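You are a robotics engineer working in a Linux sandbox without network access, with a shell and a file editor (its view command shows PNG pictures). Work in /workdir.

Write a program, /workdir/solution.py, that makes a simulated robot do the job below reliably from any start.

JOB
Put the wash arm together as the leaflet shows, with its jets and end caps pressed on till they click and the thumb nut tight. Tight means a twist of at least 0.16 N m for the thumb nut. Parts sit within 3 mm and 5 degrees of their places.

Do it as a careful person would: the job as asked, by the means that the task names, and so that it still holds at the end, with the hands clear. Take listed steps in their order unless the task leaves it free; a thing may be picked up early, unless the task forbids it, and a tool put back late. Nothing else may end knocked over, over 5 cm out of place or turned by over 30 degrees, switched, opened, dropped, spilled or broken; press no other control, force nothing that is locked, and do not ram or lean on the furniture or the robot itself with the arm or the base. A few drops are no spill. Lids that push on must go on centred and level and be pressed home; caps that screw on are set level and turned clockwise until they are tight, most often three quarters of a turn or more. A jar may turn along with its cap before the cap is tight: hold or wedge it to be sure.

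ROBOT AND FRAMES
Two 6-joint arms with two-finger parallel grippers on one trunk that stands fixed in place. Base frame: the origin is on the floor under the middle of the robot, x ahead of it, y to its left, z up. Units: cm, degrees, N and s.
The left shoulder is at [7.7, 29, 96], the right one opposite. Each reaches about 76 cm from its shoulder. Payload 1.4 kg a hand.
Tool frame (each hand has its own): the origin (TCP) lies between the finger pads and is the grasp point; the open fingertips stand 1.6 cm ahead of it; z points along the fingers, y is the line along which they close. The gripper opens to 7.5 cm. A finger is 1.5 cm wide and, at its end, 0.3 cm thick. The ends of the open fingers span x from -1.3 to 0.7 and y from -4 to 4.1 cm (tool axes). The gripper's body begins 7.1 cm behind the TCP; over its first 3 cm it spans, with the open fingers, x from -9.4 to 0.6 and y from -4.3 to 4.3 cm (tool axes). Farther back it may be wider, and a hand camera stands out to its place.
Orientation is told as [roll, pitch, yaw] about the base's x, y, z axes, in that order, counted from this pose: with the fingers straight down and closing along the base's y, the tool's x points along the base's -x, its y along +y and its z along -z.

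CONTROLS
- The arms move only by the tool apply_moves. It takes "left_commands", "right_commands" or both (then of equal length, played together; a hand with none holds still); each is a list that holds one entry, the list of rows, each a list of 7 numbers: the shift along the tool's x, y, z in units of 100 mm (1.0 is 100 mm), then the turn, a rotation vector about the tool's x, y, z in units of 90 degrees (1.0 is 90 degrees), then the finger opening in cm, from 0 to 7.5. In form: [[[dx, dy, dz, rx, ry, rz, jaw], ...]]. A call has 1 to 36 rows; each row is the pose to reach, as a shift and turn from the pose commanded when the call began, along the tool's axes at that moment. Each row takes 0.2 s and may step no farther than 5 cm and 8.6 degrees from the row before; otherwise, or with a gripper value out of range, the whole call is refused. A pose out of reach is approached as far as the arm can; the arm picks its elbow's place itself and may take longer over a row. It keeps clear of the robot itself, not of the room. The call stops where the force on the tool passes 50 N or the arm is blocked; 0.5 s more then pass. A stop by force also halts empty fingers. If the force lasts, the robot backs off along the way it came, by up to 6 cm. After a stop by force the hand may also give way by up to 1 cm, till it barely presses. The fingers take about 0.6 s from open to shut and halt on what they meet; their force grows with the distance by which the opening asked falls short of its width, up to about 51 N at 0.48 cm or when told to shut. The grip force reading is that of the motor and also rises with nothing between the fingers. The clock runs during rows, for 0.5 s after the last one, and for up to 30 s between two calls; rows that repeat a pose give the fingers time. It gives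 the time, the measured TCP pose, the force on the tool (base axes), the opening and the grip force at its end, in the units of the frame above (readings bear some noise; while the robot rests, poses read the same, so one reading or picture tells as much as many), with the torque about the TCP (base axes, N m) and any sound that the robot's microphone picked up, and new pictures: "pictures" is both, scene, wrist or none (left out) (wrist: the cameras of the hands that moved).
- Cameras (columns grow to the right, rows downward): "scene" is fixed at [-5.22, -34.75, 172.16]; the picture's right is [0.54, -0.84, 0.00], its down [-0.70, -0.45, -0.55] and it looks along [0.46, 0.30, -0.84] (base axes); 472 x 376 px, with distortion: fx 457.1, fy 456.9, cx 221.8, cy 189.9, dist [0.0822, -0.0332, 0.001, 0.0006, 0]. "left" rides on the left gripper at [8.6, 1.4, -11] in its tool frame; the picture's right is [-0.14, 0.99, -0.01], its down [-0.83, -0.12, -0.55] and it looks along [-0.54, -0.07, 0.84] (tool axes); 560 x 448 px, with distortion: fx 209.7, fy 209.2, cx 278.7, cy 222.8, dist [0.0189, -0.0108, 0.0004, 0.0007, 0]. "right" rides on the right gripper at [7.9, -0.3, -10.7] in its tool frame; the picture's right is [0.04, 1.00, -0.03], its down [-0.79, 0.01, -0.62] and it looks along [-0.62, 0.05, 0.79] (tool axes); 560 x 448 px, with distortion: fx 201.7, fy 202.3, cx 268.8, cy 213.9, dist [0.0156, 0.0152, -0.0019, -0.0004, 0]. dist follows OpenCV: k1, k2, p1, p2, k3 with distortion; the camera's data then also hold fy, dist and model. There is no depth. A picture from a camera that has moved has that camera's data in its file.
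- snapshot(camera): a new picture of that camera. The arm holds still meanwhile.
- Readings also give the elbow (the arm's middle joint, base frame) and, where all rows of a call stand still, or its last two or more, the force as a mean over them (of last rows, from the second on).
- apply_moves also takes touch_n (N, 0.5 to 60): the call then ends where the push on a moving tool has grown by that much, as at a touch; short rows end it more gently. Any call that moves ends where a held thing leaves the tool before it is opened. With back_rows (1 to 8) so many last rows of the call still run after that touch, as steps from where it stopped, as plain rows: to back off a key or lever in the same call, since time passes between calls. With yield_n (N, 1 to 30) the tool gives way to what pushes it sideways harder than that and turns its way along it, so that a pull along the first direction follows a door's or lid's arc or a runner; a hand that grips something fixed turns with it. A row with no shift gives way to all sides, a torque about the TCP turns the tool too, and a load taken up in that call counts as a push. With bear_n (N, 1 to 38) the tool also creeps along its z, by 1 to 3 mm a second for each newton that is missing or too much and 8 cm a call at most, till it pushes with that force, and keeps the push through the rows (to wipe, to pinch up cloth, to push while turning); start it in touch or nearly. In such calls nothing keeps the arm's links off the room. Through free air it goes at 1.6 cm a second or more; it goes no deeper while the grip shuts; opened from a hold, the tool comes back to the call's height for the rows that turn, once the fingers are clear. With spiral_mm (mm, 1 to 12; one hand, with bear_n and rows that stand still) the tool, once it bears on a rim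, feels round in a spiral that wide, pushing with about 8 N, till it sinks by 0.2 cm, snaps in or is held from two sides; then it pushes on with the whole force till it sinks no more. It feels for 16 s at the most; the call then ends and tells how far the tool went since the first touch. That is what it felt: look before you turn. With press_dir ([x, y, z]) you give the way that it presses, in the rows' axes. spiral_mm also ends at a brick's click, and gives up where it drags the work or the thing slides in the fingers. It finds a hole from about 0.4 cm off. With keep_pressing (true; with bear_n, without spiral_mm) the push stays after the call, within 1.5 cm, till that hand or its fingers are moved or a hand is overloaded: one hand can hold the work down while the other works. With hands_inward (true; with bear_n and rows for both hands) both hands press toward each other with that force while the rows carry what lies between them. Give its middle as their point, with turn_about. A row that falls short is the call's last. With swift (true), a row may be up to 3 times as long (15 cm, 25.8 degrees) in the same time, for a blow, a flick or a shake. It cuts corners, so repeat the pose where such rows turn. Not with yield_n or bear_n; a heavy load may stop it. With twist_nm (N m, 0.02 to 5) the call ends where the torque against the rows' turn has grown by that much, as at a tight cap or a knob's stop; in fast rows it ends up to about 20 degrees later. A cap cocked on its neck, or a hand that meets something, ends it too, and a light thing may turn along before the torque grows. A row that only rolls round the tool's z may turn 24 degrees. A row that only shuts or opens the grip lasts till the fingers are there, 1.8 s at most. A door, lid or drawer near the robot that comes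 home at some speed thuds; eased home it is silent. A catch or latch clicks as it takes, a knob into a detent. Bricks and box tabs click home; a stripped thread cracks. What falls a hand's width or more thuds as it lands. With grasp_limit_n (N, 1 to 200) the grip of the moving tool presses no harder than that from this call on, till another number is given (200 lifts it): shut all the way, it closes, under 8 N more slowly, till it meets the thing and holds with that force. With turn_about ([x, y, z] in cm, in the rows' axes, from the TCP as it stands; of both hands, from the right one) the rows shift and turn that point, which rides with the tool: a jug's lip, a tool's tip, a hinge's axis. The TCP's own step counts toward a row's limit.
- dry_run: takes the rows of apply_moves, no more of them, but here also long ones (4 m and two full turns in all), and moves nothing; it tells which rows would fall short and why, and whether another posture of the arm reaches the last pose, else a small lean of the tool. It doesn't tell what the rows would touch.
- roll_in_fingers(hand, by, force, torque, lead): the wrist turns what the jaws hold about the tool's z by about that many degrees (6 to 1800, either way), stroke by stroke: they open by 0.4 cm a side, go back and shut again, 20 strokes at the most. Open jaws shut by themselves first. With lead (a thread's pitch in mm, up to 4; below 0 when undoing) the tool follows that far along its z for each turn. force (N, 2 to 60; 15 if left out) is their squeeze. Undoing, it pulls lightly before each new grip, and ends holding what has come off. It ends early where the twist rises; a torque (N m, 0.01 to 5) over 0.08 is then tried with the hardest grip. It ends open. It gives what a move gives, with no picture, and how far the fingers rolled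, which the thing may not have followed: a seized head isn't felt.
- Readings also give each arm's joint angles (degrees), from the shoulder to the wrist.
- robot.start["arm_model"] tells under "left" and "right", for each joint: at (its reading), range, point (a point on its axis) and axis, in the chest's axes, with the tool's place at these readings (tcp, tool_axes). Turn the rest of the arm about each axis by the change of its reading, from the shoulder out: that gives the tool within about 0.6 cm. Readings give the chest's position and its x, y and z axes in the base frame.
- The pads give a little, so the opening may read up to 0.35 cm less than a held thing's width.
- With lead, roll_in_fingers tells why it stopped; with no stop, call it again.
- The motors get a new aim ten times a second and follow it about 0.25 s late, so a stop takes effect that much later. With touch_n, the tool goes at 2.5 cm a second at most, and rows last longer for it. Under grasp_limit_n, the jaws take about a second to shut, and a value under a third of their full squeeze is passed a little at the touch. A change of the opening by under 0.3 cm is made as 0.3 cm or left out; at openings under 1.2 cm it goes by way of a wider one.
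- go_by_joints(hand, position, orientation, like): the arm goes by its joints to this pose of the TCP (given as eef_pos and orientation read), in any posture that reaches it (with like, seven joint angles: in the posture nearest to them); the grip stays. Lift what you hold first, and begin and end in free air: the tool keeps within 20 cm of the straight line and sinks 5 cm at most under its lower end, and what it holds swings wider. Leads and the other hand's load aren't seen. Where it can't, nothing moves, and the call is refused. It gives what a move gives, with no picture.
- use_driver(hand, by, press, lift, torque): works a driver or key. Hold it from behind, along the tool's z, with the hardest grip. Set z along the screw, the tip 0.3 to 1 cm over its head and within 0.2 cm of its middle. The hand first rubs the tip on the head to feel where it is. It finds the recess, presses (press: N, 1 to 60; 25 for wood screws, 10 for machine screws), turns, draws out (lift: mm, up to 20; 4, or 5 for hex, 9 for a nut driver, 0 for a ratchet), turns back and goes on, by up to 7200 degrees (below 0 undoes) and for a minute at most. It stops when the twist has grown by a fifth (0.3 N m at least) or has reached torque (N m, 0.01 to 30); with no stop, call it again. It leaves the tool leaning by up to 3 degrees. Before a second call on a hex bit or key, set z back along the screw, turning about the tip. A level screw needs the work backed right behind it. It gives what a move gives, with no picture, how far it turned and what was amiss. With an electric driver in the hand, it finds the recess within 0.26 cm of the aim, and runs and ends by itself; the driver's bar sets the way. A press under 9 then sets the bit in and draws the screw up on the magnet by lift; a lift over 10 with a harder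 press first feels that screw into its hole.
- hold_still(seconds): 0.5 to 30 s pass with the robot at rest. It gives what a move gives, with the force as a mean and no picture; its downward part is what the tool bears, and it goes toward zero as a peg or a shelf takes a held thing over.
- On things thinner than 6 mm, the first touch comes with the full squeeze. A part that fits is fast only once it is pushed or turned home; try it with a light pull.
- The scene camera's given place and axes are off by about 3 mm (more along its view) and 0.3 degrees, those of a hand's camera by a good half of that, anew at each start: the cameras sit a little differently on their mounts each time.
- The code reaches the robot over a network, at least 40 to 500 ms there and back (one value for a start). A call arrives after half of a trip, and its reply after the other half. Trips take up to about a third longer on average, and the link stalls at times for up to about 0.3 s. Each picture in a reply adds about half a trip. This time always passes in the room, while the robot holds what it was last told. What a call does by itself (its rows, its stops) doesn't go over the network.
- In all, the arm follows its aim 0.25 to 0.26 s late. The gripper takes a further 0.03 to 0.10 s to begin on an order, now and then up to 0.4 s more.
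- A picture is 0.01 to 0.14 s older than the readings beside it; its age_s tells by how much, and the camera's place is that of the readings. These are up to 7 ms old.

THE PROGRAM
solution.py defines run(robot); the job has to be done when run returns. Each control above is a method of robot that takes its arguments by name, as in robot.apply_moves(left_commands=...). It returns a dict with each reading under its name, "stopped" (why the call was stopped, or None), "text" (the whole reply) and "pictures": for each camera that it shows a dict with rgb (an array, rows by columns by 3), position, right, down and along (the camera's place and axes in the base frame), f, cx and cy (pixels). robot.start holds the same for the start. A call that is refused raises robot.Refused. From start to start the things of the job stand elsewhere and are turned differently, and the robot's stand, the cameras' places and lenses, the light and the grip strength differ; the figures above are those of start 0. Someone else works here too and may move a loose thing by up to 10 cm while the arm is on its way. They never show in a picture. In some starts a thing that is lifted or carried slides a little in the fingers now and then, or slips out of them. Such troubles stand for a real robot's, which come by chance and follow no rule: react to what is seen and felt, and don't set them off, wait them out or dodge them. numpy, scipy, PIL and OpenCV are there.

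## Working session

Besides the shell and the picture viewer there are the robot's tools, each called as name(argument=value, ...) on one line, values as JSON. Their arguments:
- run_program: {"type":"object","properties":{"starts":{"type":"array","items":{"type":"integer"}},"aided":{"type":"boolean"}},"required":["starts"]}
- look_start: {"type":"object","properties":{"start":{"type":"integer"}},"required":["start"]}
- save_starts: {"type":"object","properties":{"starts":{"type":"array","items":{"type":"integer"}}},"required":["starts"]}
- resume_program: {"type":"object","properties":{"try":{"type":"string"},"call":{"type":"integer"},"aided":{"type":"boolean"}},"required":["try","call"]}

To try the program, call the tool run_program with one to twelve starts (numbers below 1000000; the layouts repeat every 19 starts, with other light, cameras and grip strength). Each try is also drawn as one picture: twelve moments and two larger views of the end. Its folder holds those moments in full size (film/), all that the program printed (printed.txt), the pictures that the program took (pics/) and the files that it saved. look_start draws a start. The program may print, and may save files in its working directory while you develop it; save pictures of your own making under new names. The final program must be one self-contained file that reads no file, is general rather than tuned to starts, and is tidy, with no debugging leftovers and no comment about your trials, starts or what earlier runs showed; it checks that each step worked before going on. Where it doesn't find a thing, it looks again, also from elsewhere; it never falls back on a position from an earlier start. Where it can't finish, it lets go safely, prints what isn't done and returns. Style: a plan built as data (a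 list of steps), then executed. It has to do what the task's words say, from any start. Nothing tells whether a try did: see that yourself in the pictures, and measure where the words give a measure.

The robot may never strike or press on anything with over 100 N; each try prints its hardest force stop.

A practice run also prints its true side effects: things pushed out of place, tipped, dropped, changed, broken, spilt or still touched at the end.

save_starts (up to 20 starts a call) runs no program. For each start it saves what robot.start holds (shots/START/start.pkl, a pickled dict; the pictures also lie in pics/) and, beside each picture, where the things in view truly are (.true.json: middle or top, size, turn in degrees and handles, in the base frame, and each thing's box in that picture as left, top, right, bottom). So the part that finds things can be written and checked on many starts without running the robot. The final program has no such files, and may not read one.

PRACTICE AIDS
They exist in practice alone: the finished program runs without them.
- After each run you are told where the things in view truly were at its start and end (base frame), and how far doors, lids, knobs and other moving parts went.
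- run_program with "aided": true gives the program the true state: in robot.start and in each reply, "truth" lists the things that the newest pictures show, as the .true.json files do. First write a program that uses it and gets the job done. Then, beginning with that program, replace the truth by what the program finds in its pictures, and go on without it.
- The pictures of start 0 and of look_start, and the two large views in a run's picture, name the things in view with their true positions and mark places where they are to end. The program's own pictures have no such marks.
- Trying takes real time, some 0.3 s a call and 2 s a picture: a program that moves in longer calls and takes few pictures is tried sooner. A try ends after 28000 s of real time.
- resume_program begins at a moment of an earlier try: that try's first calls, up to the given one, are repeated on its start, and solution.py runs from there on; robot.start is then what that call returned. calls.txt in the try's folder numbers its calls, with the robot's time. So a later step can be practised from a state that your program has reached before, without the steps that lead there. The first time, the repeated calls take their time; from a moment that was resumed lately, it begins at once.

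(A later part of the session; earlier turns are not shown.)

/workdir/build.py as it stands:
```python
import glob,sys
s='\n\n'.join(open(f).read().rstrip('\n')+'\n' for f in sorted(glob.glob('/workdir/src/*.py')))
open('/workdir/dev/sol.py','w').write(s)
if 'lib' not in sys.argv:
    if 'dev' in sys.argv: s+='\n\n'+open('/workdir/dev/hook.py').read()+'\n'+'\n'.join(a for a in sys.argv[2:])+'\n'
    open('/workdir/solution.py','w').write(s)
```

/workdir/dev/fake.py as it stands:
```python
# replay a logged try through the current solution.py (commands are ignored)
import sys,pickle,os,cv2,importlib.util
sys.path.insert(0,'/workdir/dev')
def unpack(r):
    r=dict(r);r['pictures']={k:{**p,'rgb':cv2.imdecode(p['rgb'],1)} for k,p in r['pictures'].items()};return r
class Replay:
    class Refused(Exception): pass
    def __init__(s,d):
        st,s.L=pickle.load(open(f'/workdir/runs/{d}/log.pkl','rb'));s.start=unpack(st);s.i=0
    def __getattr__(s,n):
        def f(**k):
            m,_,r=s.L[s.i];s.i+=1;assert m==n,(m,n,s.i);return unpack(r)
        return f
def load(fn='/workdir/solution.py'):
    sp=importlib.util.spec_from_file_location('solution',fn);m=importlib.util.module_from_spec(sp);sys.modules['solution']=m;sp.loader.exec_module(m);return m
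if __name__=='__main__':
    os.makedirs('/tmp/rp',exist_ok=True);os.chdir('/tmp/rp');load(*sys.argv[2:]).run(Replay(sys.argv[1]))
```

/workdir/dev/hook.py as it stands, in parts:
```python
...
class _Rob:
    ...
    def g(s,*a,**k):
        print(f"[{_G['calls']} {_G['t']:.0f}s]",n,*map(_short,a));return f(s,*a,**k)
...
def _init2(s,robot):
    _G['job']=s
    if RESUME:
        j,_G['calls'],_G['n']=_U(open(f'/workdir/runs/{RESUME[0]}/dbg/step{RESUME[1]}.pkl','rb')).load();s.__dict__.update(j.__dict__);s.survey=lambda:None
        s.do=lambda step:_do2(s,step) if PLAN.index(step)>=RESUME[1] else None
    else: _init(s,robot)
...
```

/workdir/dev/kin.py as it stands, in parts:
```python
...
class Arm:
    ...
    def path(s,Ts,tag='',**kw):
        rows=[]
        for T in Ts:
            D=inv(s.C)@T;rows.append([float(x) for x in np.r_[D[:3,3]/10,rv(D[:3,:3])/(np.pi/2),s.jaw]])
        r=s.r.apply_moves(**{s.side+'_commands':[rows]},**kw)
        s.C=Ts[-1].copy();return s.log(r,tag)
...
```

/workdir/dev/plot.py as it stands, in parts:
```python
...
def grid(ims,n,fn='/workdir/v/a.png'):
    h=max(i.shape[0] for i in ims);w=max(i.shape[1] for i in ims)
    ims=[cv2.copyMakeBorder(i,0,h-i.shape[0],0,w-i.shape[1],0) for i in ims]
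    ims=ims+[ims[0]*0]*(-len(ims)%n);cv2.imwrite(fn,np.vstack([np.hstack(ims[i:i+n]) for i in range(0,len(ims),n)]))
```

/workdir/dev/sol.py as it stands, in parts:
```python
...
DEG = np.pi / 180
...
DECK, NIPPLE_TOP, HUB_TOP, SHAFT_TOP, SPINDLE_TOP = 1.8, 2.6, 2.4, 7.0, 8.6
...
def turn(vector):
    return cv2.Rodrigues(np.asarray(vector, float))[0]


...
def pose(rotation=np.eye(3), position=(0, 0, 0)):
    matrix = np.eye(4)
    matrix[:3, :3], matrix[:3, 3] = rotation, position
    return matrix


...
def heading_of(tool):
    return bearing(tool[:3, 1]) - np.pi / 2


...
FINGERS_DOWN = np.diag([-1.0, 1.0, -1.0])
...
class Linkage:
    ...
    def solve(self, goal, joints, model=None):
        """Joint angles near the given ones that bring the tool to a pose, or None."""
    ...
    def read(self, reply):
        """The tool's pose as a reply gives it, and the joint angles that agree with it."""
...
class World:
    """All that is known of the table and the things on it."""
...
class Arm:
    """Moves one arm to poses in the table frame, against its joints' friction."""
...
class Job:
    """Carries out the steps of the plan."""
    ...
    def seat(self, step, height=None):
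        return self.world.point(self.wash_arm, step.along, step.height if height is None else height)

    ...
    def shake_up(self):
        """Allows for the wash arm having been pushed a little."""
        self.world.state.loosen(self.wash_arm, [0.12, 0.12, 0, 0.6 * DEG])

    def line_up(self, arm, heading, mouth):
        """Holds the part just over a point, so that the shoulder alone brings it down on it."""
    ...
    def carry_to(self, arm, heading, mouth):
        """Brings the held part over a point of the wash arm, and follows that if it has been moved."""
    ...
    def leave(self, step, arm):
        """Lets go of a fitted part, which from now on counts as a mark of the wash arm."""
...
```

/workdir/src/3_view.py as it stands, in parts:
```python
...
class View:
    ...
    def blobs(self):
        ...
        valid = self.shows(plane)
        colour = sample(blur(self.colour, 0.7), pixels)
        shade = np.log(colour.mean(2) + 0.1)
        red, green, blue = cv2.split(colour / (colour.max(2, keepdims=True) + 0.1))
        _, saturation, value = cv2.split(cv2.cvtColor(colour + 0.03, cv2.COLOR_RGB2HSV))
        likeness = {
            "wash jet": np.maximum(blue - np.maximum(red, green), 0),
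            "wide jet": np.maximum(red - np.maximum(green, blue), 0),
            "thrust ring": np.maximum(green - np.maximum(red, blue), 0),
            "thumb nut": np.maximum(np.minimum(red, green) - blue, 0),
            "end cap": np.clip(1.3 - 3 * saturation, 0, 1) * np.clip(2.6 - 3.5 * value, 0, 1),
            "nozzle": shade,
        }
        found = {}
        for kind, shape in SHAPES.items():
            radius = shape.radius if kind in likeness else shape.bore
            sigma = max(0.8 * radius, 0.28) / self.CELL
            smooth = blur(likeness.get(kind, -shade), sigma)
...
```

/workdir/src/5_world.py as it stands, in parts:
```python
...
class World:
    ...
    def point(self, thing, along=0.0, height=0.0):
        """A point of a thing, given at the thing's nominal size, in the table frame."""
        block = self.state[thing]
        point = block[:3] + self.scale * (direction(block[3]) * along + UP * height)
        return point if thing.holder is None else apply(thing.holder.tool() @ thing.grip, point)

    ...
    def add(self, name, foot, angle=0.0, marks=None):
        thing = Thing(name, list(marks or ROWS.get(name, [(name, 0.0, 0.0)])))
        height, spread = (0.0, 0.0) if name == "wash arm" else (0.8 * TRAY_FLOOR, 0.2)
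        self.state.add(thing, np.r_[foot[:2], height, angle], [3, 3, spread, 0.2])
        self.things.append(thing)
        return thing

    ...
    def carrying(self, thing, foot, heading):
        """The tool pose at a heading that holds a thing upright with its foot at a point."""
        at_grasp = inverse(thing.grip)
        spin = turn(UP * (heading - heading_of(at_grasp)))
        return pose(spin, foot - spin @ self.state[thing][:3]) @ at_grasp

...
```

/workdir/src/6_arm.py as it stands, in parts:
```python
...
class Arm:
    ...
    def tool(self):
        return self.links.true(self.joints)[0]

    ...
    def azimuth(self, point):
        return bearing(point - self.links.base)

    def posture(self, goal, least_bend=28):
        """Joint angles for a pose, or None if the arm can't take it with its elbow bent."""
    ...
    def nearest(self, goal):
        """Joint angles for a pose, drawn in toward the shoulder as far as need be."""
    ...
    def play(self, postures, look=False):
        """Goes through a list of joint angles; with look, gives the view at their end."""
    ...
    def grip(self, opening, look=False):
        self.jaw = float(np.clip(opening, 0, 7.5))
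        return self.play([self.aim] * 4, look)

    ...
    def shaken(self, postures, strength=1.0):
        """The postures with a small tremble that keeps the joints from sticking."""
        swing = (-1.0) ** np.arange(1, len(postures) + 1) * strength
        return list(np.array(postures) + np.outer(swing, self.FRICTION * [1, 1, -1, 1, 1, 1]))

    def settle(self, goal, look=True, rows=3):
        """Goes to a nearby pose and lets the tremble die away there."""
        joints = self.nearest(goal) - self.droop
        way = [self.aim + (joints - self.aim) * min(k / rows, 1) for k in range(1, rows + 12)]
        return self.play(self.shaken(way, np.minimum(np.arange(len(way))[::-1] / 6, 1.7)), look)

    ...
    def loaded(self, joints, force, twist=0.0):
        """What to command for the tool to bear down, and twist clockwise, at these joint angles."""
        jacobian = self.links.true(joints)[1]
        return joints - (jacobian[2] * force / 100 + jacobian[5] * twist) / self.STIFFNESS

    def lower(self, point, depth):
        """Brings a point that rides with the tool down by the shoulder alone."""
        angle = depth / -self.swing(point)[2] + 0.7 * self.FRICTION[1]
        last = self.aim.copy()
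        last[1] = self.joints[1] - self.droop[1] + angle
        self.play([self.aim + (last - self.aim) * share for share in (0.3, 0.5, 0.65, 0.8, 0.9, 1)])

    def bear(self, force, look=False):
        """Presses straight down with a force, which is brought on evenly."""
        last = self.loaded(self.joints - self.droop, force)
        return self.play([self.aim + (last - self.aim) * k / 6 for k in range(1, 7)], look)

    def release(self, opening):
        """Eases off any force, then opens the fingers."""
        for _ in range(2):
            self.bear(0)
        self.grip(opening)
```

View /workdir/runs/011_start7/film.png

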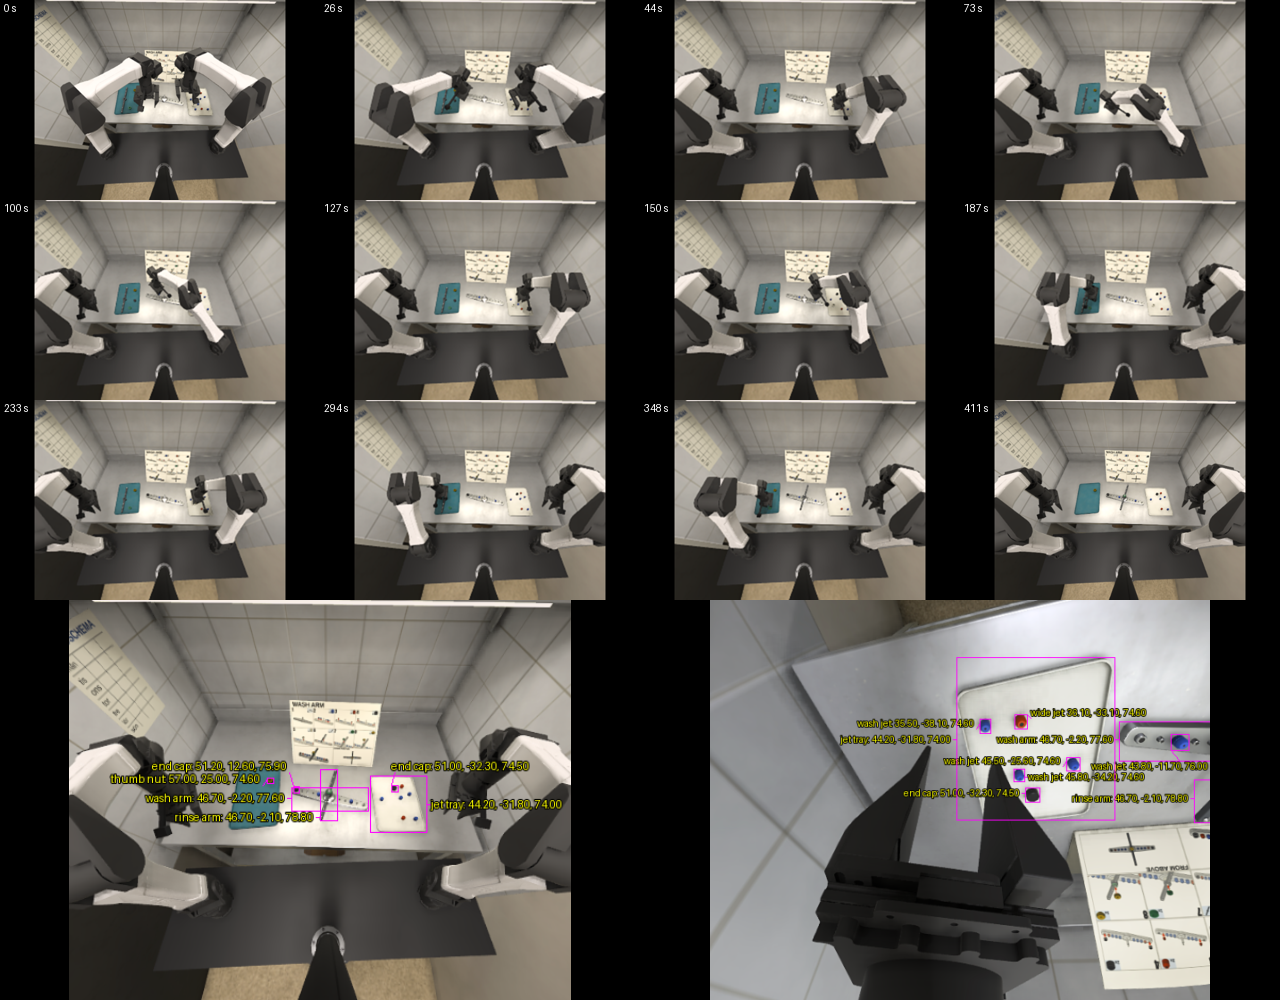

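```bash
cd /workdir && cat > dev/g.py <<'E'
import sys,cv2,glob;sys.path.insert(0,'/workdir/dev')
from plot import grid
# g.py cols zoom run:n,n,n run:n ...   zoom>1 crops round the fingertips
ims=[];z=float(sys.argv[2])
for a in sys.argv[3:]:
    r,ns=a.split(':');d=glob.glob(f'/workdir/runs/*{r}')
    for n in ns.split(','):
        im=cv2.imread(f'{sorted(d)[-1]}/dbg/{int(n):03d}.jpg')
        if z>1: im=cv2.resize(cv2.getRectSubPix(im,(int(420/z),int(330/z)),(276,200)),(420,330),interpolation=cv2.INTER_CUBIC);cv2.putText(im,r+':'+n,(4,16),0,.5,(255,0,255))
        elif z<1: im=cv2.resize(im,None,fx=z,fy=z,interpolation=cv2.INTER_AREA)
        ims.append(im)
grid(ims,int(sys.argv[1]))
E
python3 dev/g.py 3 1 011_start7:14,29,37,55,69,83
cat > dev/d1.py <<'E'
from fake import *
from sol import *
np.set_printoptions(suppress=True,linewidth=200,precision=2)
R=Replay(sys.argv[1]);W=World(R.start);A={s:Arm(R,s,W) for s in('left','right')};C={s:A[s].commanded for s in A}
for i,(n,k,r) in enumerate(R.L,1):
    if n=='go_by_joints': s=k['hand'];C[s]=pose(Rotation.from_euler('xyz',k['orientation'],degrees=True).as_matrix()@FINGERS_DOWN,k['position'])
    elif n=='apply_moves':
        s='left' if 'left_commands' in k else 'right';row=np.array(k[s+'_commands'][0][-1]);C[s]=C[s]@pose(turn(row[3:6]*90*DEG),row[:3]*10)
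    else: continue
    T,q=A[s].links.read(r);qc=A[s].links.solve(C[s],q,A[s].links.forward)
    if i in eval(sys.argv[2]): print(i,s[0],len(k.get(s+'_commands',[[]])[0]),'q',q/DEG,'q-cmd',(q-qc)/DEG,'F',r[s+'_force'],r[s+'_moment'][2])
E
cd dev; python3 d1.py 011_start7 "list(range(59,73))+list(range(148,160))"
```

```text
59 r 14 q [27.16 37.52 99.81 25.49 89.88 -0.46] q-cmd [ 0.06  0.12  0.4  -0.16 -0.12 -0.14] F [-0.9, -0.5, -1.4] -0.01
60 r 2 q [27.12 37.49 99.73 25.11 89.87 -0.48] q-cmd [ 0.02  0.09  0.31 -0.15 -0.05 -0.16] F [1.6, 1.4, -1.1] -0.02
61 r 2 q [27.11 37.48 99.62 25.51 89.87 -0.49] q-cmd [-0.    0.08  0.21  0.25 -0.05 -0.17] F [-0.7, -0.1, 0.4] -0.04
62 r 2 q [27.05 37.47 99.63 25.42 89.83 -0.52] q-cmd [-0.06  0.07  0.21  0.16 -0.09 -0.2 ] F [-0.2, 0.7, 0.0] 0.0
63 r 2 q [27.14 37.5  99.6  25.4  89.99 -0.32] q-cmd [ 0.03  0.1   0.19  0.14  0.07 -0.01] F [0.5, -0.2, 0.6] 0.0
65 r 6 q [27.23 39.08 99.37 25.41 90.   -0.28] q-cmd [ 0.13 -0.64 -0.04  0.15  0.08  0.04] F [-0.2, -0.5, 0.3] -0.02
66 r 6 q [27.25 39.21 99.48 25.29 90.02 -0.27] q-cmd [ 0.05 -1.21 -0.5  -0.27 -0.06  0.02] F [0.4, -0.2, 3.0] -0.03
67 r 6 q [27.37 39.45 99.61 25.   90.02 -0.21] q-cmd [ 0.15 -3.57 -1.82 -0.69 -0.19  0.1 ] F [0.3, 0.5, 12.5] 0.01
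68 r 6 q [27.41 39.61 99.72 24.9  89.96 -0.29] q-cmd [ 0.06 -5.55 -2.86 -0.68 -0.35 -0.01] F [-0.7, -1.8, 16.9] -0.01
69 r 6 q [27.42 39.93 99.8  24.58 89.86 -0.29] q-cmd [ 0.04 -7.29 -3.91 -0.96 -0.5   0.1 ] F [-1.4, -0.3, 26.4] -0.01
70 r 6 q [27.32 39.34 99.51 25.02 89.9  -0.29] q-cmd [-0.07 -0.56 -0.13  0.44  0.03 -0.  ] F [-1.2, -1.5, 2.5] 0.01
71 r 6 q [27.33 39.33 99.48 25.08 90.   -0.28] q-cmd [0.04 0.02 0.12 0.07 0.08 0.  ] F [-1.9, -0.7, 0.3] -0.06
72 r 4 q [27.29 39.31 99.51 24.99 90.01 -0.3 ] q-cmd [ 0.    0.    0.14 -0.01  0.09 -0.02] F [-1.3, -0.5, 0.2] -0.01
148 l 14 q [39.69 54.5  53.19 51.6  90.4   1.59] q-cmd [-0.03 -0.01 -0.34  0.42 -0.   -0.16] F [-2.0, 1.6, 0.1] 0.0
149 l 2 q [39.53 54.49 53.51 51.21 90.2   1.61] q-cmd [-0.18 -0.01 -0.02 -0.26  0.13 -0.13] F [-0.8, 1.1, 0.0] 0.03
150 l 2 q [39.61 54.5  53.51 51.41 90.2   1.6 ] q-cmd [-0.11 -0.01 -0.02 -0.06  0.13 -0.14] F [-1.6, 1.3, -0.2] 0.0
151 l 2 q [39.64 54.47 53.5  51.82 90.19  1.62] q-cmd [-0.08 -0.03 -0.03  0.35  0.12 -0.13] F [-2.5, 0.8, -0.5] 0.01
152 l 2 q [39.67 54.51 53.22 51.84 90.1   1.58] q-cmd [-0.04  0.   -0.31  0.37  0.03 -0.16] F [-0.4, 0.9, 0.2] 0.01
154 l 2 q [39.72 54.41 53.33 51.24 90.1   1.61] q-cmd [ 0.01 -0.09 -0.2  -0.17 -0.01 -0.14] F [3.3, -3.1, 0.3] -0.03
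155 l 2 q [39.8  54.41 53.31 51.69 90.06  1.64] q-cmd [ 0.08 -0.09 -0.22  0.28 -0.06 -0.1 ] F [2.5, -0.3, 0.6] -0.01
156 l 2 q [39.77 54.54 52.8  51.97 90.11  1.63] q-cmd [ 0.06  0.03 -0.73  0.57 -0.01 -0.11] F [0.0, -0.6, -0.2] -0.02
157 l 2 q [39.7  54.59 52.51 52.11 90.1   1.59] q-cmd [-0.02  0.09 -1.02  0.7  -0.02 -0.15] F [0.1, 0.1, 0.1] 0.0
159 l 14 q [39.79 54.81 52.83 51.54 90.42  1.68] q-cmd [-0.04 -0.01 -0.17  0.13 -0.   -0.06] F [1.0, -0.6, 0.7] -0.02
```

View /workdir/v/a.png

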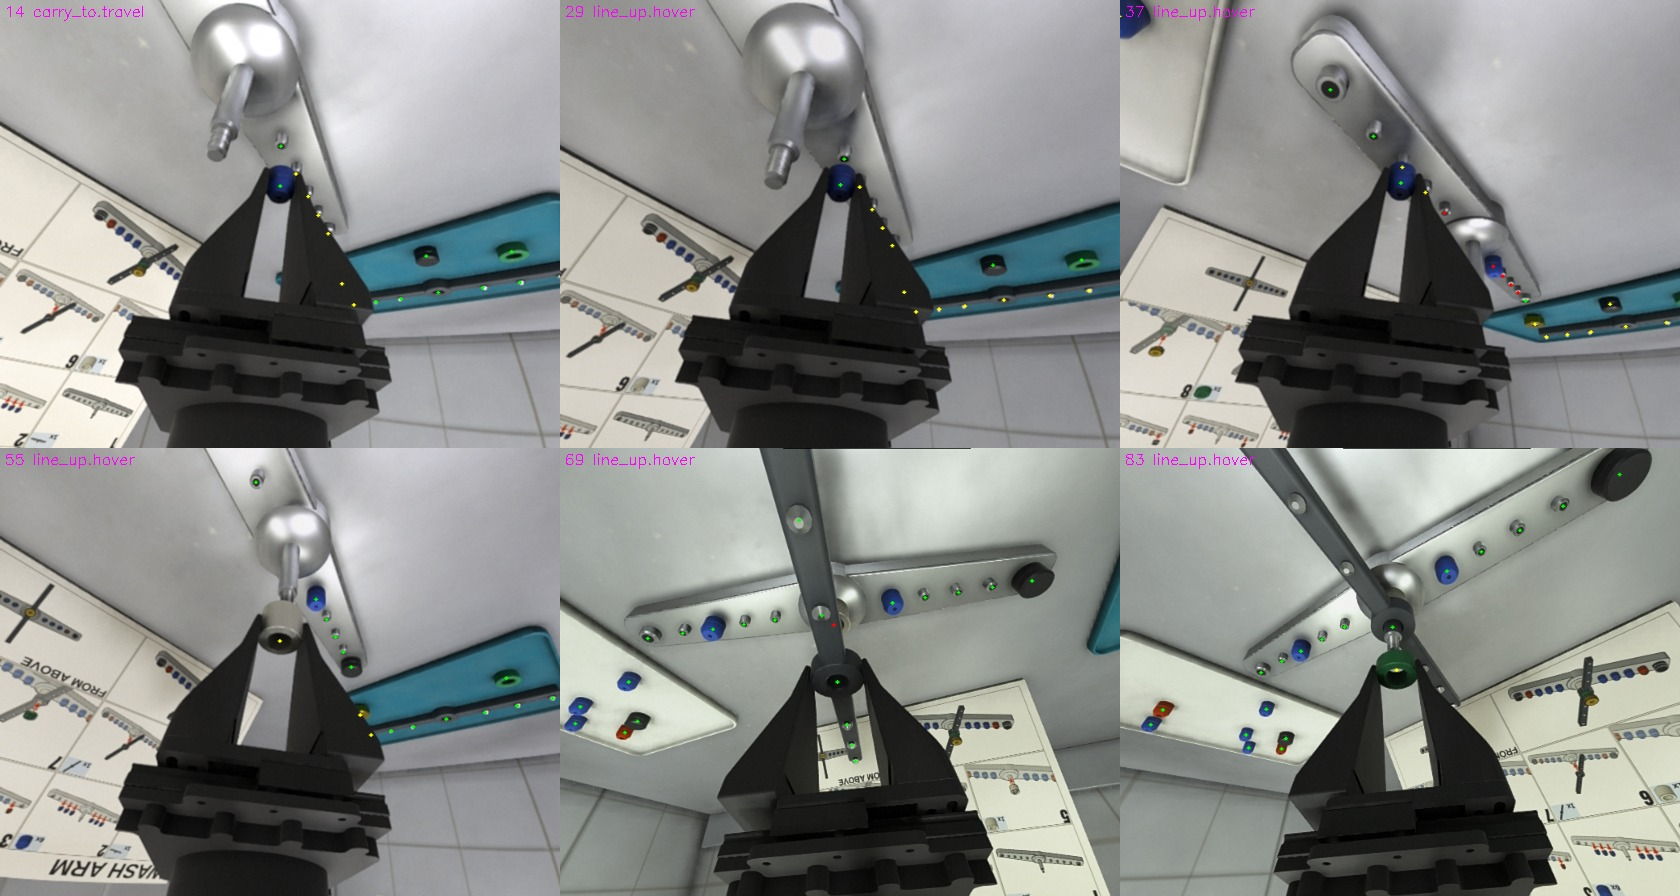

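```bash
cd /workdir && cat > dev/x_nut.py <<'E'
def _screw(self, step, arm, heading):
    world, part = self.world, arm.load
    az=arm.azimuth(self.seat(step));H=[h for h in az+np.arange(60,-61,-10)*DEG if arm.posture(world.carrying(part,self.seat(step),h),32) is not None]
    print('H',np.array(H)/DEG)
    mouth=lambda:self.seat(step,SPINDLE_TOP)
    self.carry_to(arm,lambda:H[0],mouth);gap=self.line_up(arm,lambda:H[0],mouth);arm.lower(world.point(part),gap+.4)
    arm.settle(world.carrying(part,self.seat(step,7.6),H[0]));arm.bear(6,look=True);arm.bear(12,look=True)
    def rep():
        T={t['name']:t for t in _G['truth']};r=arm.reply
        print('  N h %.0f'%(heading_of(arm.tool())/DEG),'M',r[arm.side+'_moment'],'F',r[arm.side+'_force'],'lag %.2f'%((arm.joints-arm.aim)[5]/DEG),'w',arm.width,[(T[n]['centre'],T[n]['yaw'],T[n]['tilt']) if n=='thumb nut' else T[n]['yaw'] for n in('thumb nut','thrust ring','rinse arm','wash arm') if n in T])
    rep()
    for k in range(7):
        foot=world.point(part)
        for i,h in enumerate(H[1:]):
            arm.play([arm.loaded(arm.nearest(world.carrying(part,foot,h))-arm.droop,12)],look=i%3==2)
            if i%3==2: rep()
        foot=world.point(part);arm.release(5.2);foot=world.point(part)
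        arm.play(arm.shaken([arm.nearest(world.carrying(part,foot,h))-arm.droop for h in np.linspace(H[-1],H[0],20)]))
        self.shake_up();arm.settle(world.carrying(part,np.r_[self.seat(step)[:2],foot[2]],H[0]),look=False);arm.grip(0);arm.bear(12)
    self.leave(step,arm)
Job.screw_on=_screw
E
python3 build.py dev "PLAN[:]=[PLAN[0],PLAN[5],PLAN[8],PLAN[10],PLAN[11],PLAN[12],PLAN[13]]" "RESUME=('011_start7',5)" "$(cat dev/x_nut.py)"
```

```text
(no output)
```

resume_program(try="011_start7", call=138, aided=true)

```text
start 7: the program ran to its end; ended at 335 s after 0 calls; force stops 0; side effects: none; picture: runs/012_start7/film.png
truly, at the start (base frame, cm): wash arm middle [46.5, -2.1, 77.6], turned -107.0 degrees; bearing sleeve middle [39.5, -26.6, 74.7], turned 76.0 degrees; rinse arm middle [47.8, 33.2, 74.7], turned 89.0 degrees; thrust ring middle [39.1, 27.3, 74.3], turned -51.0 degrees; wash jet middle [35.9, -27.8, 74.6], turned 159.0 degrees; wash jet middle [35.5, -38.1, 74.6], turned -159.0 degrees; wash jet middle [40.5, -31.1, 74.6], turned -67.0 degrees; wash jet middle [45.5, -25.6, 74.6], turned 7.0 degrees; wash jet middle [45.8, -34.2, 74.6], turned 170.0 degrees; wash jet middle [47.7, -38.5, 74.6], turned -73.0 degrees; wide jet middle [36.1, -33.1, 74.6], turned -20.0 degrees; wide jet middle [51.9, -36.0, 74.6], turned -102.0 degrees; end cap middle [46.1, 23.9, 74.5], turned 14.0 degrees; end cap middle [51.0, -32.3, 74.5], turned -26.0 degrees; thumb nut middle [57.1, 25.0, 74.6], turned 0.0 degrees; jet tray middle [44.2, -31.8, 74.0], turned -91.0 degrees
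truly, at the end (base frame, cm): wash arm middle [46.6, -2.2, 77.6], turned -107.0 degrees; bearing sleeve middle [46.6, -2.1, 76.9], turned 106.0 degrees; rinse arm middle [46.6, -2.1, 78.8], turned 73.0 degrees; wash jet middle [48.0, 2.4, 76.0], turned -166.0 degrees; wash jet middle [35.5, -38.1, 74.6], turned -159.0 degrees; wash jet middle [43.7, -11.7, 76.0], turned -38.0 degrees; wash jet middle [45.5, -25.6, 74.6], turned 7.0 degrees; wash jet middle [45.8, -34.2, 74.6], turned 170.0 degrees; wash jet middle [47.7, -38.5, 74.6], turned -73.0 degrees; wide jet middle [36.1, -33.1, 74.6], turned -20.0 degrees; wide jet middle [51.9, -36.0, 74.6], turned -102.0 degrees; end cap middle [51.1, 12.6, 75.9], turned 2.0 degrees; end cap middle [51.0, -32.3, 74.5], turned -26.0 degrees; wash arm leaflet middle [75.2, -5.5, 85.8], turned -95.0 degrees; jet tray middle [44.2, -31.8, 74.0], turned -91.0 degrees; rinse arm tray middle [50.0, 30.3, 74.0], turned -87.0 degrees
=== STEP 5 thrust ring@0.0 call 138 t 0 scale 0.996
Traceback (most recent call last):
  File "solution.py", line 1545, in run
    try: _run(r)
         ~~~~^^^
  File "solution.py", line 1460, in run
    job.do(steps[0])
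    ~~~~~~^^^^^^^^^^
  File "solution.py", line 1539, in <lambda>
    s.do=lambda step:_do2(s,step) if PLAN.index(step)>=RESUME[1] else None
                     ~~~~^^^^^^^^
  File "solution.py", line 1531, in _do2
    with open(f'dbg/step{k}.pkl','wb') as f: _P(f).dump((s,_G['calls'],_G['n']))
                                             ~~~~~~~~~~^^^^^^^^^^^^^^^^^^^^^^^^^
AttributeError: Can't get local object '_init2.<locals>.<lambda>'

END calls 138 pics 75 t 0 real 0 cpu 0
```

```bash
cd /workdir && python3 - <<'E'
s=open('dev/hook.py').read()
s=s.replace(";s.survey=lambda:None\n        s.do=lambda step:",";Job.survey=lambda s:None\n        Job.do=lambda s,step:")
open('dev/hook.py','w').write(s)
E
wc -l src/*; python3 build.py dev "PLAN[:]=[PLAN[0],PLAN[5],PLAN[8],PLAN[10],PLAN[11],PLAN[12],PLAN[13]]" "RESUME=('011_start7',5)" "$(cat dev/x_nut.py)"
```

```text
  147 src/1_head.py
  118 src/2_filter.py
  240 src/3_view.py
   77 src/4_model.py
  266 src/5_world.py
  198 src/6_arm.py
   52 src/7_plan.py
  353 src/8_job.py
 1451 total
```

resume_program(try="011_start7", call=138, aided=true)

```text
start 7: the program ran to its end; ended at 701 s after 185 calls; force stops 0; side effects: none; picture: runs/013_start7/film.png
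truly, at the start (base frame, cm): wash arm middle [46.5, -2.1, 77.6], turned -107.0 degrees; bearing sleeve middle [39.5, -26.6, 74.7], turned 76.0 degrees; rinse arm middle [47.8, 33.2, 74.7], turned 89.0 degrees; thrust ring middle [39.1, 27.3, 74.3], turned -51.0 degrees; wash jet middle [35.9, -27.8, 74.6], turned 159.0 degrees; wash jet middle [35.5, -38.1, 74.6], turned -159.0 degrees; wash jet middle [40.5, -31.1, 74.6], turned -67.0 degrees; wash jet middle [45.5, -25.6, 74.6], turned 7.0 degrees; wash jet middle [45.8, -34.2, 74.6], turned 170.0 degrees; wash jet middle [47.7, -38.5, 74.6], turned -73.0 degrees; wide jet middle [36.1, -33.1, 74.6], turned -20.0 degrees; wide jet middle [51.9, -36.0, 74.6], turned -102.0 degrees; end cap middle [46.1, 23.9, 74.5], turned 14.0 degrees; end cap middle [51.0, -32.3, 74.5], turned -26.0 degrees; thumb nut middle [57.1, 25.0, 74.6], turned 0.0 degrees; jet tray middle [44.2, -31.8, 74.0], turned -91.0 degrees
truly, at the end (base frame, cm): wash arm middle [50.2, -10.2, 77.6], turned -143.0 degrees; bearing sleeve middle [50.2, -10.3, 76.9], turned -1.0 degrees; rinse arm middle [50.2, -10.2, 78.8], turned -71.0 degrees; thrust ring middle [50.2, -10.2, 79.8], turned 114.0 degrees; wash jet middle [54.0, -7.4, 76.0], turned 157.0 degrees; wash jet middle [35.5, -38.8, 74.6], turned -158.0 degrees; wash jet middle [42.3, -16.1, 76.0], turned -74.0 degrees; wash jet middle [45.2, -26.1, 74.6], turned 8.0 degrees; wash jet middle [45.7, -34.7, 74.6], turned 171.0 degrees; wide jet middle [36.0, -33.8, 74.6], turned -19.0 degrees; end cap middle [62.6, -1.0, 75.9], turned -35.0 degrees; end cap middle [50.8, -32.7, 74.5], turned -25.0 degrees; thumb nut middle [31.1, -16.8, 74.8], turned 52.0 degrees; jet tray middle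 [44.0, -32.4, 74.0], turned -90.0 degrees; rinse arm tray middle [50.0, 30.3, 74.0], turned -87.0 degrees
sh 0/3 parts 0/0 load 0/0 in[0.17 0.01 2.1 ] rel[-0.7   0.3  -0.46] TRUE[-16.47   2.98   0.6 ] tilt 90
  N h -69 M [0.03, 0.02, 0.08] F [-4.0, 0.7, 10.4] lag 0.86 w 0.0 [([31.1, -16.8, 74.8], 52.0, 90), -72.0, -145.0]
  #123 c273 l  pad[45.8  -2.33  0.5 ] w0.00 wash 0/2 parts 0/0 load 0/0 in[0.17 0.01 2.1 ] rel[-0.56  0.44 -0.46] TRUE[-16.47   2.98   0.6 ] tilt 90
  N h -98 M [0.03, 0.04, 0.02] F [-1.2, 0.9, 9.0] lag 1.00 w 0.0 [([31.1, -16.8, 74.8], 52.0, 90), -72.0, -145.0]
  #124 c283 l  pad[45.71 -2.13  0.46] w0.00 wash 2/7 parts 0/0 load 0/0 in[0.17 0.01 2.1 ] rel[-0.33  0.48 -0.5 ]
  N h -8 M [0.09, 0.09, 0.03] F [0.5, -2.2, 10.2] lag 0.85 w 0.0 [113.0, -72.0, -145.0]
  #125 c286 l  pad[45.48 -2.31  1.03] w0.00 wash 2/6 parts 0/0 load 0/0 in[0.16 0.01 2.11] rel[-0.51  0.63  0.06]
  N h -38 M [0.04, 0.08, 0.02] F [0.4, -2.6, 10.7] lag 1.12 w 0.0 [113.0, -72.0, -145.0]
  #126 c289 l  pad[45.43 -2.18  0.78] w0.00 wash 0/3 parts 0/0 load 0/0 in[0.16 0.01 2.11] rel[-0.44  0.74 -0.19] TRUE[-16.41   3.07   0.6 ] tilt 90
  N h -69 M [0.07, 0.03, 0.08] F [-1.8, -0.8, 12.1] lag 0.87 w 0.0 [([31.1, -16.8, 74.8], 52.0, 90), -72.0, -145.0]
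  #127 c292 l  pad[45.37 -2.    0.63] w0.00 wash 0/2 parts 0/0 load 0/0 in[0.16 0.01 2.11] rel[-0.29  0.88 -0.34] TRUE[-16.41   3.07   0.6 ] tilt 90
  N h -99 M [0.07, 0.02, 0.05] F [-2.3, 0.7, 10.0] lag 0.80 w 0.0 [([31.1, -16.8, 74.8], 52.0, 90), -72.0, -145.0]
  #128 c302 l  pad[45.71 -2.09  0.52] w0.00 wash 2/6 parts 0/0 load 0/0 in[0.16 0.01 2.11] rel[-0.23  0.39 -0.45]
  N h -8 M [0.05, 0.08, 0.01] F [0.5, -1.2, 9.6] lag 1.12 w 0.0 [113.0, -72.0, -145.0]
  #129 c305 l  pad[45.41 -2.35  0.99] w0.00 wash 2/6 parts 0/0 load 0/0 in[0.16 0.01 2.12] rel[-0.6   0.67  0.01]
  N h -39 M [0.05, 0.04, 0.01] F [0.9, -2.4, 10.5] lag 1.02 w 0.0 [113.0, -72.0, -145.0]
  #130 c308 l  pad[45.37 -2.21  0.73] w0.00 wash 0/3 parts 0/0 load 0/0 in[0.16 0.01 2.12] rel[-0.52  0.77 -0.25] TRUE[-16.41   3.07   0.6 ] tilt 90
  N h -69 M [0.05, 0.05, 0.08] F [-1.1, -0.5, 10.7] lag 0.82 w 0.0 [([31.1, -16.8, 74.8], 52.0, 90), -72.0, -145.0]
  #131 c311 l  pad[45.38 -1.99  0.63] w0.00 wash 0/2 parts 0/0 load 0/0 in[0.16 0.01 2.12] rel[-0.32  0.87 -0.35] TRUE[-16.41   3.07   0.6 ] tilt 90
  N h -98 M [0.03, 0.06, 0.06] F [-4.0, 1.5, 12.1] lag 1.08 w 0.0 [([31.1, -16.8, 74.8], 52.0, 90), -72.0, -145.0]
[318 684s] leave thumb nut@0.0 L
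  #132 c322 l leave.rise pad[45.33 -0.55 10.97] w4.40 wash 0/10 parts 1/0
END calls 323 pics 132 t 701 real 441 cpu 30
```

```bash
cd /workdir && grep -A42 "screw_on" runs/013_start7/printed.txt | cut -c1-190 | sed 's/pad\[[^]]*\]//; s/parts [0-9/]*//; s/in\[[^]]*\]//' | head -40; python3 dev/g.py 4 2 013_start7:97,99,101,102,103,104,105,106
```

```text
(no output)
```

```bash
cd /workdir && grep -A36 "^H " runs/013_start7/printed.txt | cut -c1-190 | sed 's/pad\[[^]]*\]//; s/parts [0-9/]*//; s/in\[[^]]*\]//' | head -40
```

```text
H [ 21.07  11.07   1.07  -8.93 -18.93 -28.93 -38.93 -48.93 -58.93 -68.93 -78.93 -88.93 -98.93]
  #96 c169 l carry_to.travel  w2.83 wash 10/1  load 1/0  rel[-0.67  0.65 11.71] TRUE[-0.56  0.46 11.4 ] tilt 1
  #97 c170 l line_up.hover  w2.83 wash 9/1  load 1/0  rel[-0.08  0.19  8.52] TRUE[0.  0.  8.2] tilt 1
  #98 c171 l line_up.hover  w2.83 wash 9/0  load 1/0  rel[-0.01  0.08  8.88] TRUE[ 0.12 -0.07  8.6 ] tilt 1
  #99 c176 l line_up.look  w2.83 wash 9/1  load 1/0  rel[-0.14 -0.24  9.04] TRUE[ 0.02 -0.41  8.7 ] tilt 1
  #100 c181 l line_up.look  w2.83 wash 9/1  load 1/0  rel[-0.02 -0.06  9.15] TRUE[ 0.09 -0.29  8.9 ] tilt 1
  #101 c183 l   w2.83 wash 10/0  load 1/0  rel[-0.25 -0.39  8.77] TRUE[-0.14 -0.57  8.5 ] tilt 2
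  #102 c184 l bear  w2.83 wash 10/1  load 1/0  rel[-0.26 -0.4   8.74] TRUE[-0.14 -0.57  8.5 ] tilt 2
  #103 c185 l bear  w2.83 wash 10/0  load 1/0  rel[-0.26 -0.41  8.72] TRUE[-0.14 -0.57  8.5 ] tilt 2
  N h 21 M [0.05, 0.09, -0.01] F [-4.2, 1.3, 8.7] lag 0.04 w 2.83 [([47.4, -2.5, 82.7], 30.0, 2), -85.0, 73.0, -107.0]
  #104 c188 l   w2.83 wash 10/0  load 1/0  rel[-0.54 -0.2   8.75] TRUE[-0.52 -0.37  8.5 ] tilt 1
  N h -9 M [0.17, 0.1, 0.04] F [3.2, -3.4, 12.8] lag 0.50 w 2.83 [([47.1, -2.8, 82.7], 1.0, 1), -85.0, 73.0, -107.0]
  #105 c191 l   w2.83 wash 10/0  load 1/0  rel[-0.5   0.06  8.75] TRUE[-0.6  -0.08  8.5 ] tilt 1
  N h -38 M [0.16, 0.05, 0.05] F [-0.4, -1.2, 13.3] lag 1.03 w 2.83 [([46.8, -2.8, 82.7], -28.0, 1), -85.0, 73.0, -107.0]
  #106 c194 l   w2.83 wash 9/0  load 1/0  rel[-0.35  0.24  8.75] TRUE[-0.57  0.14  8.5 ] tilt 0
  N h -68 M [0.09, -0.02, 0.05] F [-2.2, 1.4, 12.5] lag 0.91 w 2.83 [([46.6, -2.7, 82.7], -58.0, 0), -85.0, 73.0, -107.0]
  #107 c197 l   w2.83 wash 5/0  load 1/0  rel[-0.07  0.27  8.77] TRUE[-0.28  0.23  8.5 ] tilt 0
  N h -98 M [0.03, -0.05, 0.1] F [-3.4, 3.0, 9.9] lag 0.64 w 2.83 [([46.6, -2.4, 82.7], -88.0, 0), -85.0, 73.0, -107.0]
  #108 c207 l   w0.00 wash 10/0  load 0/0  rel[0.55 1.66 6.51] TRUE[-19.37   2.13   0.6 ] tilt 90
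  N h -9 M [0.05, 0.0, 0.02] F [-2.6, 0.0, 10.6] lag 0.51 w 0.0 [([39.2, -20.1, 74.8], 93.0, 90), -85.0, 70.0, -107.0]
  #109 c210 l   w0.00 wash 10/0  load 0/0  rel[1.11 1.41 6.49] TRUE[-19.37   2.13   0.6 ] tilt 90
  N h -38 M [-0.04, 0.02, 0.02] F [-2.1, -0.1, 9.7] lag 0.84 w 0.0 [([39.2, -20.1, 74.8], 93.0, 90), -98.0, 67.0, -107.0]
  #110 c213 l   w0.00 wash 9/0  load 0/0  rel[1.38 1.19 6.44] TRUE[-19.37   2.13   0.6 ] tilt 90
  N h -68 M [-0.03, 0.0, 0.04] F [-0.7, 1.7, 9.7] lag 0.41 w 0.0 [([39.2, -20.1, 74.8], 93.0, 90), -101.0, 64.0, -107.0]
  #111 c216 l   w0.00 wash 3/0  load 0/0  rel[1.57 1.02 6.4 ]
  N h -98 M [-0.04, -0.02, 0.05] F [-1.7, 1.7, 8.1] lag 0.42 w 0.0 [-104.0, 63.0, -107.0]
  #112 c226 l   w0.00 wash 10/0  load 0/0  rel[-0.34  1.75  6.49] TRUE[-19.76   3.06   0.6 ] tilt 90
  N h -9 M [-0.02, -0.1, 0.07] F [-1.2, 0.0, 12.4] lag 0.72 w 0.0 [([39.2, -20.1, 74.8], 93.0, 90), -108.0, 61.0, -107.0]
  #113 c229 l   w0.00 wash 10/0  load 0/0  rel[0.26 1.85 6.45] TRUE[-19.69   3.18   0.6 ] tilt 90
  N h -38 M [0.09, -0.02, 0.01] F [-1.1, 1.5, 9.8] lag 0.38 w 0.0 [([39.2, -20.1, 74.8], 93.0, 90), -120.0, 57.0, -107.0]
  #114 c232 l   w0.00 wash 7/0  load 0/0  rel[0.53 1.74 6.42] TRUE[-19.69   3.18   0.6 ] tilt 90
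  N h -68 M [0.03, 0.01, 0.03] F [-0.6, 1.4, 10.8] lag 0.42 w 0.0 [([39.2, -20.1, 74.8], 93.0, 90), -121.0, 56.0, -107.0]
  #115 c235 l   w0.00 wash 3/2  load 0/0  rel[0.7  2.03 5.41]
  N h -98 M [0.11, 0.0, 0.08] F [-3.5, 3.3, 7.2] lag 0.55 w 0.0 [-120.0, 56.0, -107.0]
  #116 c245 l   w0.00 wash 1/7  load 0/0  rel[ 1.33  3.86 -0.39]
  N h -8 M [0.02, 0.0, 0.07] F [-0.3, -1.0, 3.2] lag 0.80 w 0.0 [12.0, -109.0]
  #117 c248 l   w0.00 wash 3/5  load 0/0  rel[ 2.59  3.21 -0.54] TRUE[-16.99   3.49   0.6 ] tilt 90
```

View /workdir/v/a.png

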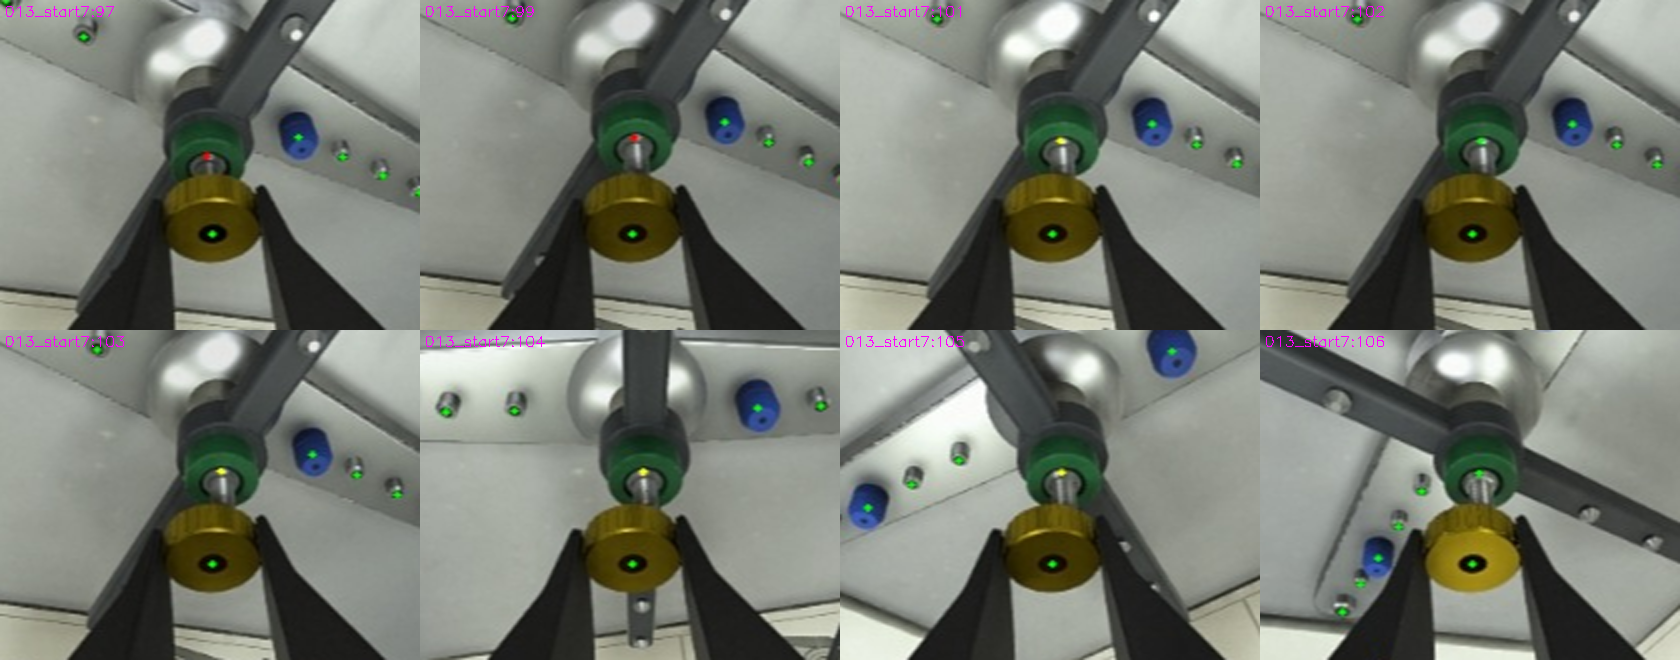

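```bash
cd /workdir && grep -B10 -A2 "^H " runs/013_start7/printed.txt | cut -c1-190; python3 dev/g.py 4 1.5 013_start7:90,91,92,93,94,95,96,108;  python3 - <<'E'
import sys;sys.path.insert(0,'/workdir/dev')
from fake import *
R=Replay('013_start7')
for n,k,r in R.L[20:34]:
    if r['pictures']: print(r['left_eef_pos'] if 'left_eef_pos' in r else n,[t for t in r['truth'] if t['name']=='thumb nut'])
E
```

```text
[156 386s] leave thrust ring@0.0 L
  #89 c160 l leave.rise pad[45.12 -1.96 10.3 ] w3.90 wash 10/1 parts 7/0
=== STEP 6 thumb nut@0.0 call 160 t 395 scale 0.997
[160 395s] pick L 14 thumb nut[55.6 25.5  0.4]
  #90 c161 l pick.travel pad[55.43 25.03  6.42] w4.40 wash 0/1 parts 1/0 off[-0.27 -0.5   4.83] 1/0
  #91 c162 l pick.hover pad[55.71 25.63  4.02] w4.40 wash 1/0 parts 1/0 off[-0.05  0.09  2.43] 1/0
  #92 c163 l pick.hover pad[55.65 25.51  1.42] w4.40 wash 0/0 parts 1/0 off[-0.11 -0.03 -0.17] 1/0
  #93 c164 l pick.hover pad[55.65 25.74  1.51] w4.40 wash 0/0 parts 1/0 off[-0.1   0.2  -0.08] 1/0
  #94 c165 l pick.hover pad[55.73 25.51  1.42] w4.40 wash 0/0 parts 1/0 off[-0.03 -0.03 -0.18] 1/0
  #95 c167 l pick.look pad[55.74 25.55  1.43] w2.85 wash 0/0 parts 1/0 off[-0.04 -0.   -0.16] 1/0
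H [ 21.07  11.07   1.07  -8.93 -18.93 -28.93 -38.93 -48.93 -58.93 -68.93 -78.93 -88.93 -98.93]
  #96 c169 l carry_to.travel pad[44.83 -2.51 12.65] w2.83 wash 10/1 parts 1/0 load 1/0 in[0.19 0.01 2.07] rel[-0.67  0.65 11.71] TRUE[-0.56  0.46 11.4 ] tilt 1
  #97 c170 l line_up.hover pad[45.45 -2.1   9.46] w2.83 wash 9/1 parts 1/0 load 1/0 in[0.18 0.01 2.07] rel[-0.08  0.19  8.52] TRUE[0.  0.  8.2] tilt 1
[46.34, -3.83, 85.67] []
[57.25, 24.56, 81.88] [{'name': 'thumb nut', 'centre': [57.0, 25.0, 74.6], 'size': [3.0, 3.0, 1.6], 'yaw': 0.0, 'tilt': 0, 'foot_top_z': [73.8, 75.3]}]
[57.66, 24.98, 79.34] [{'name': 'thumb nut', 'centre': [57.0, 25.0, 74.6], 'size': [3.0, 3.0, 1.6], 'yaw': 0.0, 'tilt': 0, 'foot_top_z': [73.8, 75.3]}]
[57.62, 24.88, 76.79] [{'name': 'thumb nut', 'centre': [57.0, 25.0, 74.6], 'size': [3.0, 3.0, 1.6], 'yaw': 0.0, 'tilt': 0, 'foot_top_z': [73.8, 75.3]}]
[57.62, 25.05, 76.89] [{'name': 'thumb nut', 'centre': [57.0, 25.0, 74.6], 'size': [3.0, 3.0, 1.6], 'yaw': 0.0, 'tilt': 0, 'foot_top_z': [73.8, 75.3]}]
[57.68, 24.82, 76.8] [{'name': 'thumb nut', 'centre': [57.0, 25.0, 74.6], 'size': [3.0, 3.0, 1.6], 'yaw': 0.0, 'tilt': 0, 'foot_top_z': [73.8, 75.3]}]
snapshot [{'name': 'thumb nut', 'centre': [57.0, 25.0, 74.6], 'size': [3.0, 3.0, 1.6], 'yaw': 0.0, 'tilt': 0, 'foot_top_z': [73.8, 75.3]}]
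[46.92, -4.34, 87.91] [{'name': 'thumb nut', 'centre': [46.2, -2.6, 85.6], 'size': [3.0, 3.0, 1.6], 'yaw': 29.0, 'tilt': 1, 'foot_top_z': [84.8, 86.4]}]
[47.65, -3.95, 84.78] [{'name': 'thumb nut', 'centre': [46.9, -2.2, 82.4], 'size': [3.0, 3.0, 1.6], 'yaw': 31.0, 'tilt': 1, 'foot_top_z': [81.6, 83.3]}]
[47.87, -3.94, 85.13] [{'name': 'thumb nut', 'centre': [47.0, -2.1, 82.8], 'size': [3.0, 3.0, 1.6], 'yaw': 31.0, 'tilt': 1, 'foot_top_z': [82.0, 83.6]}]
```

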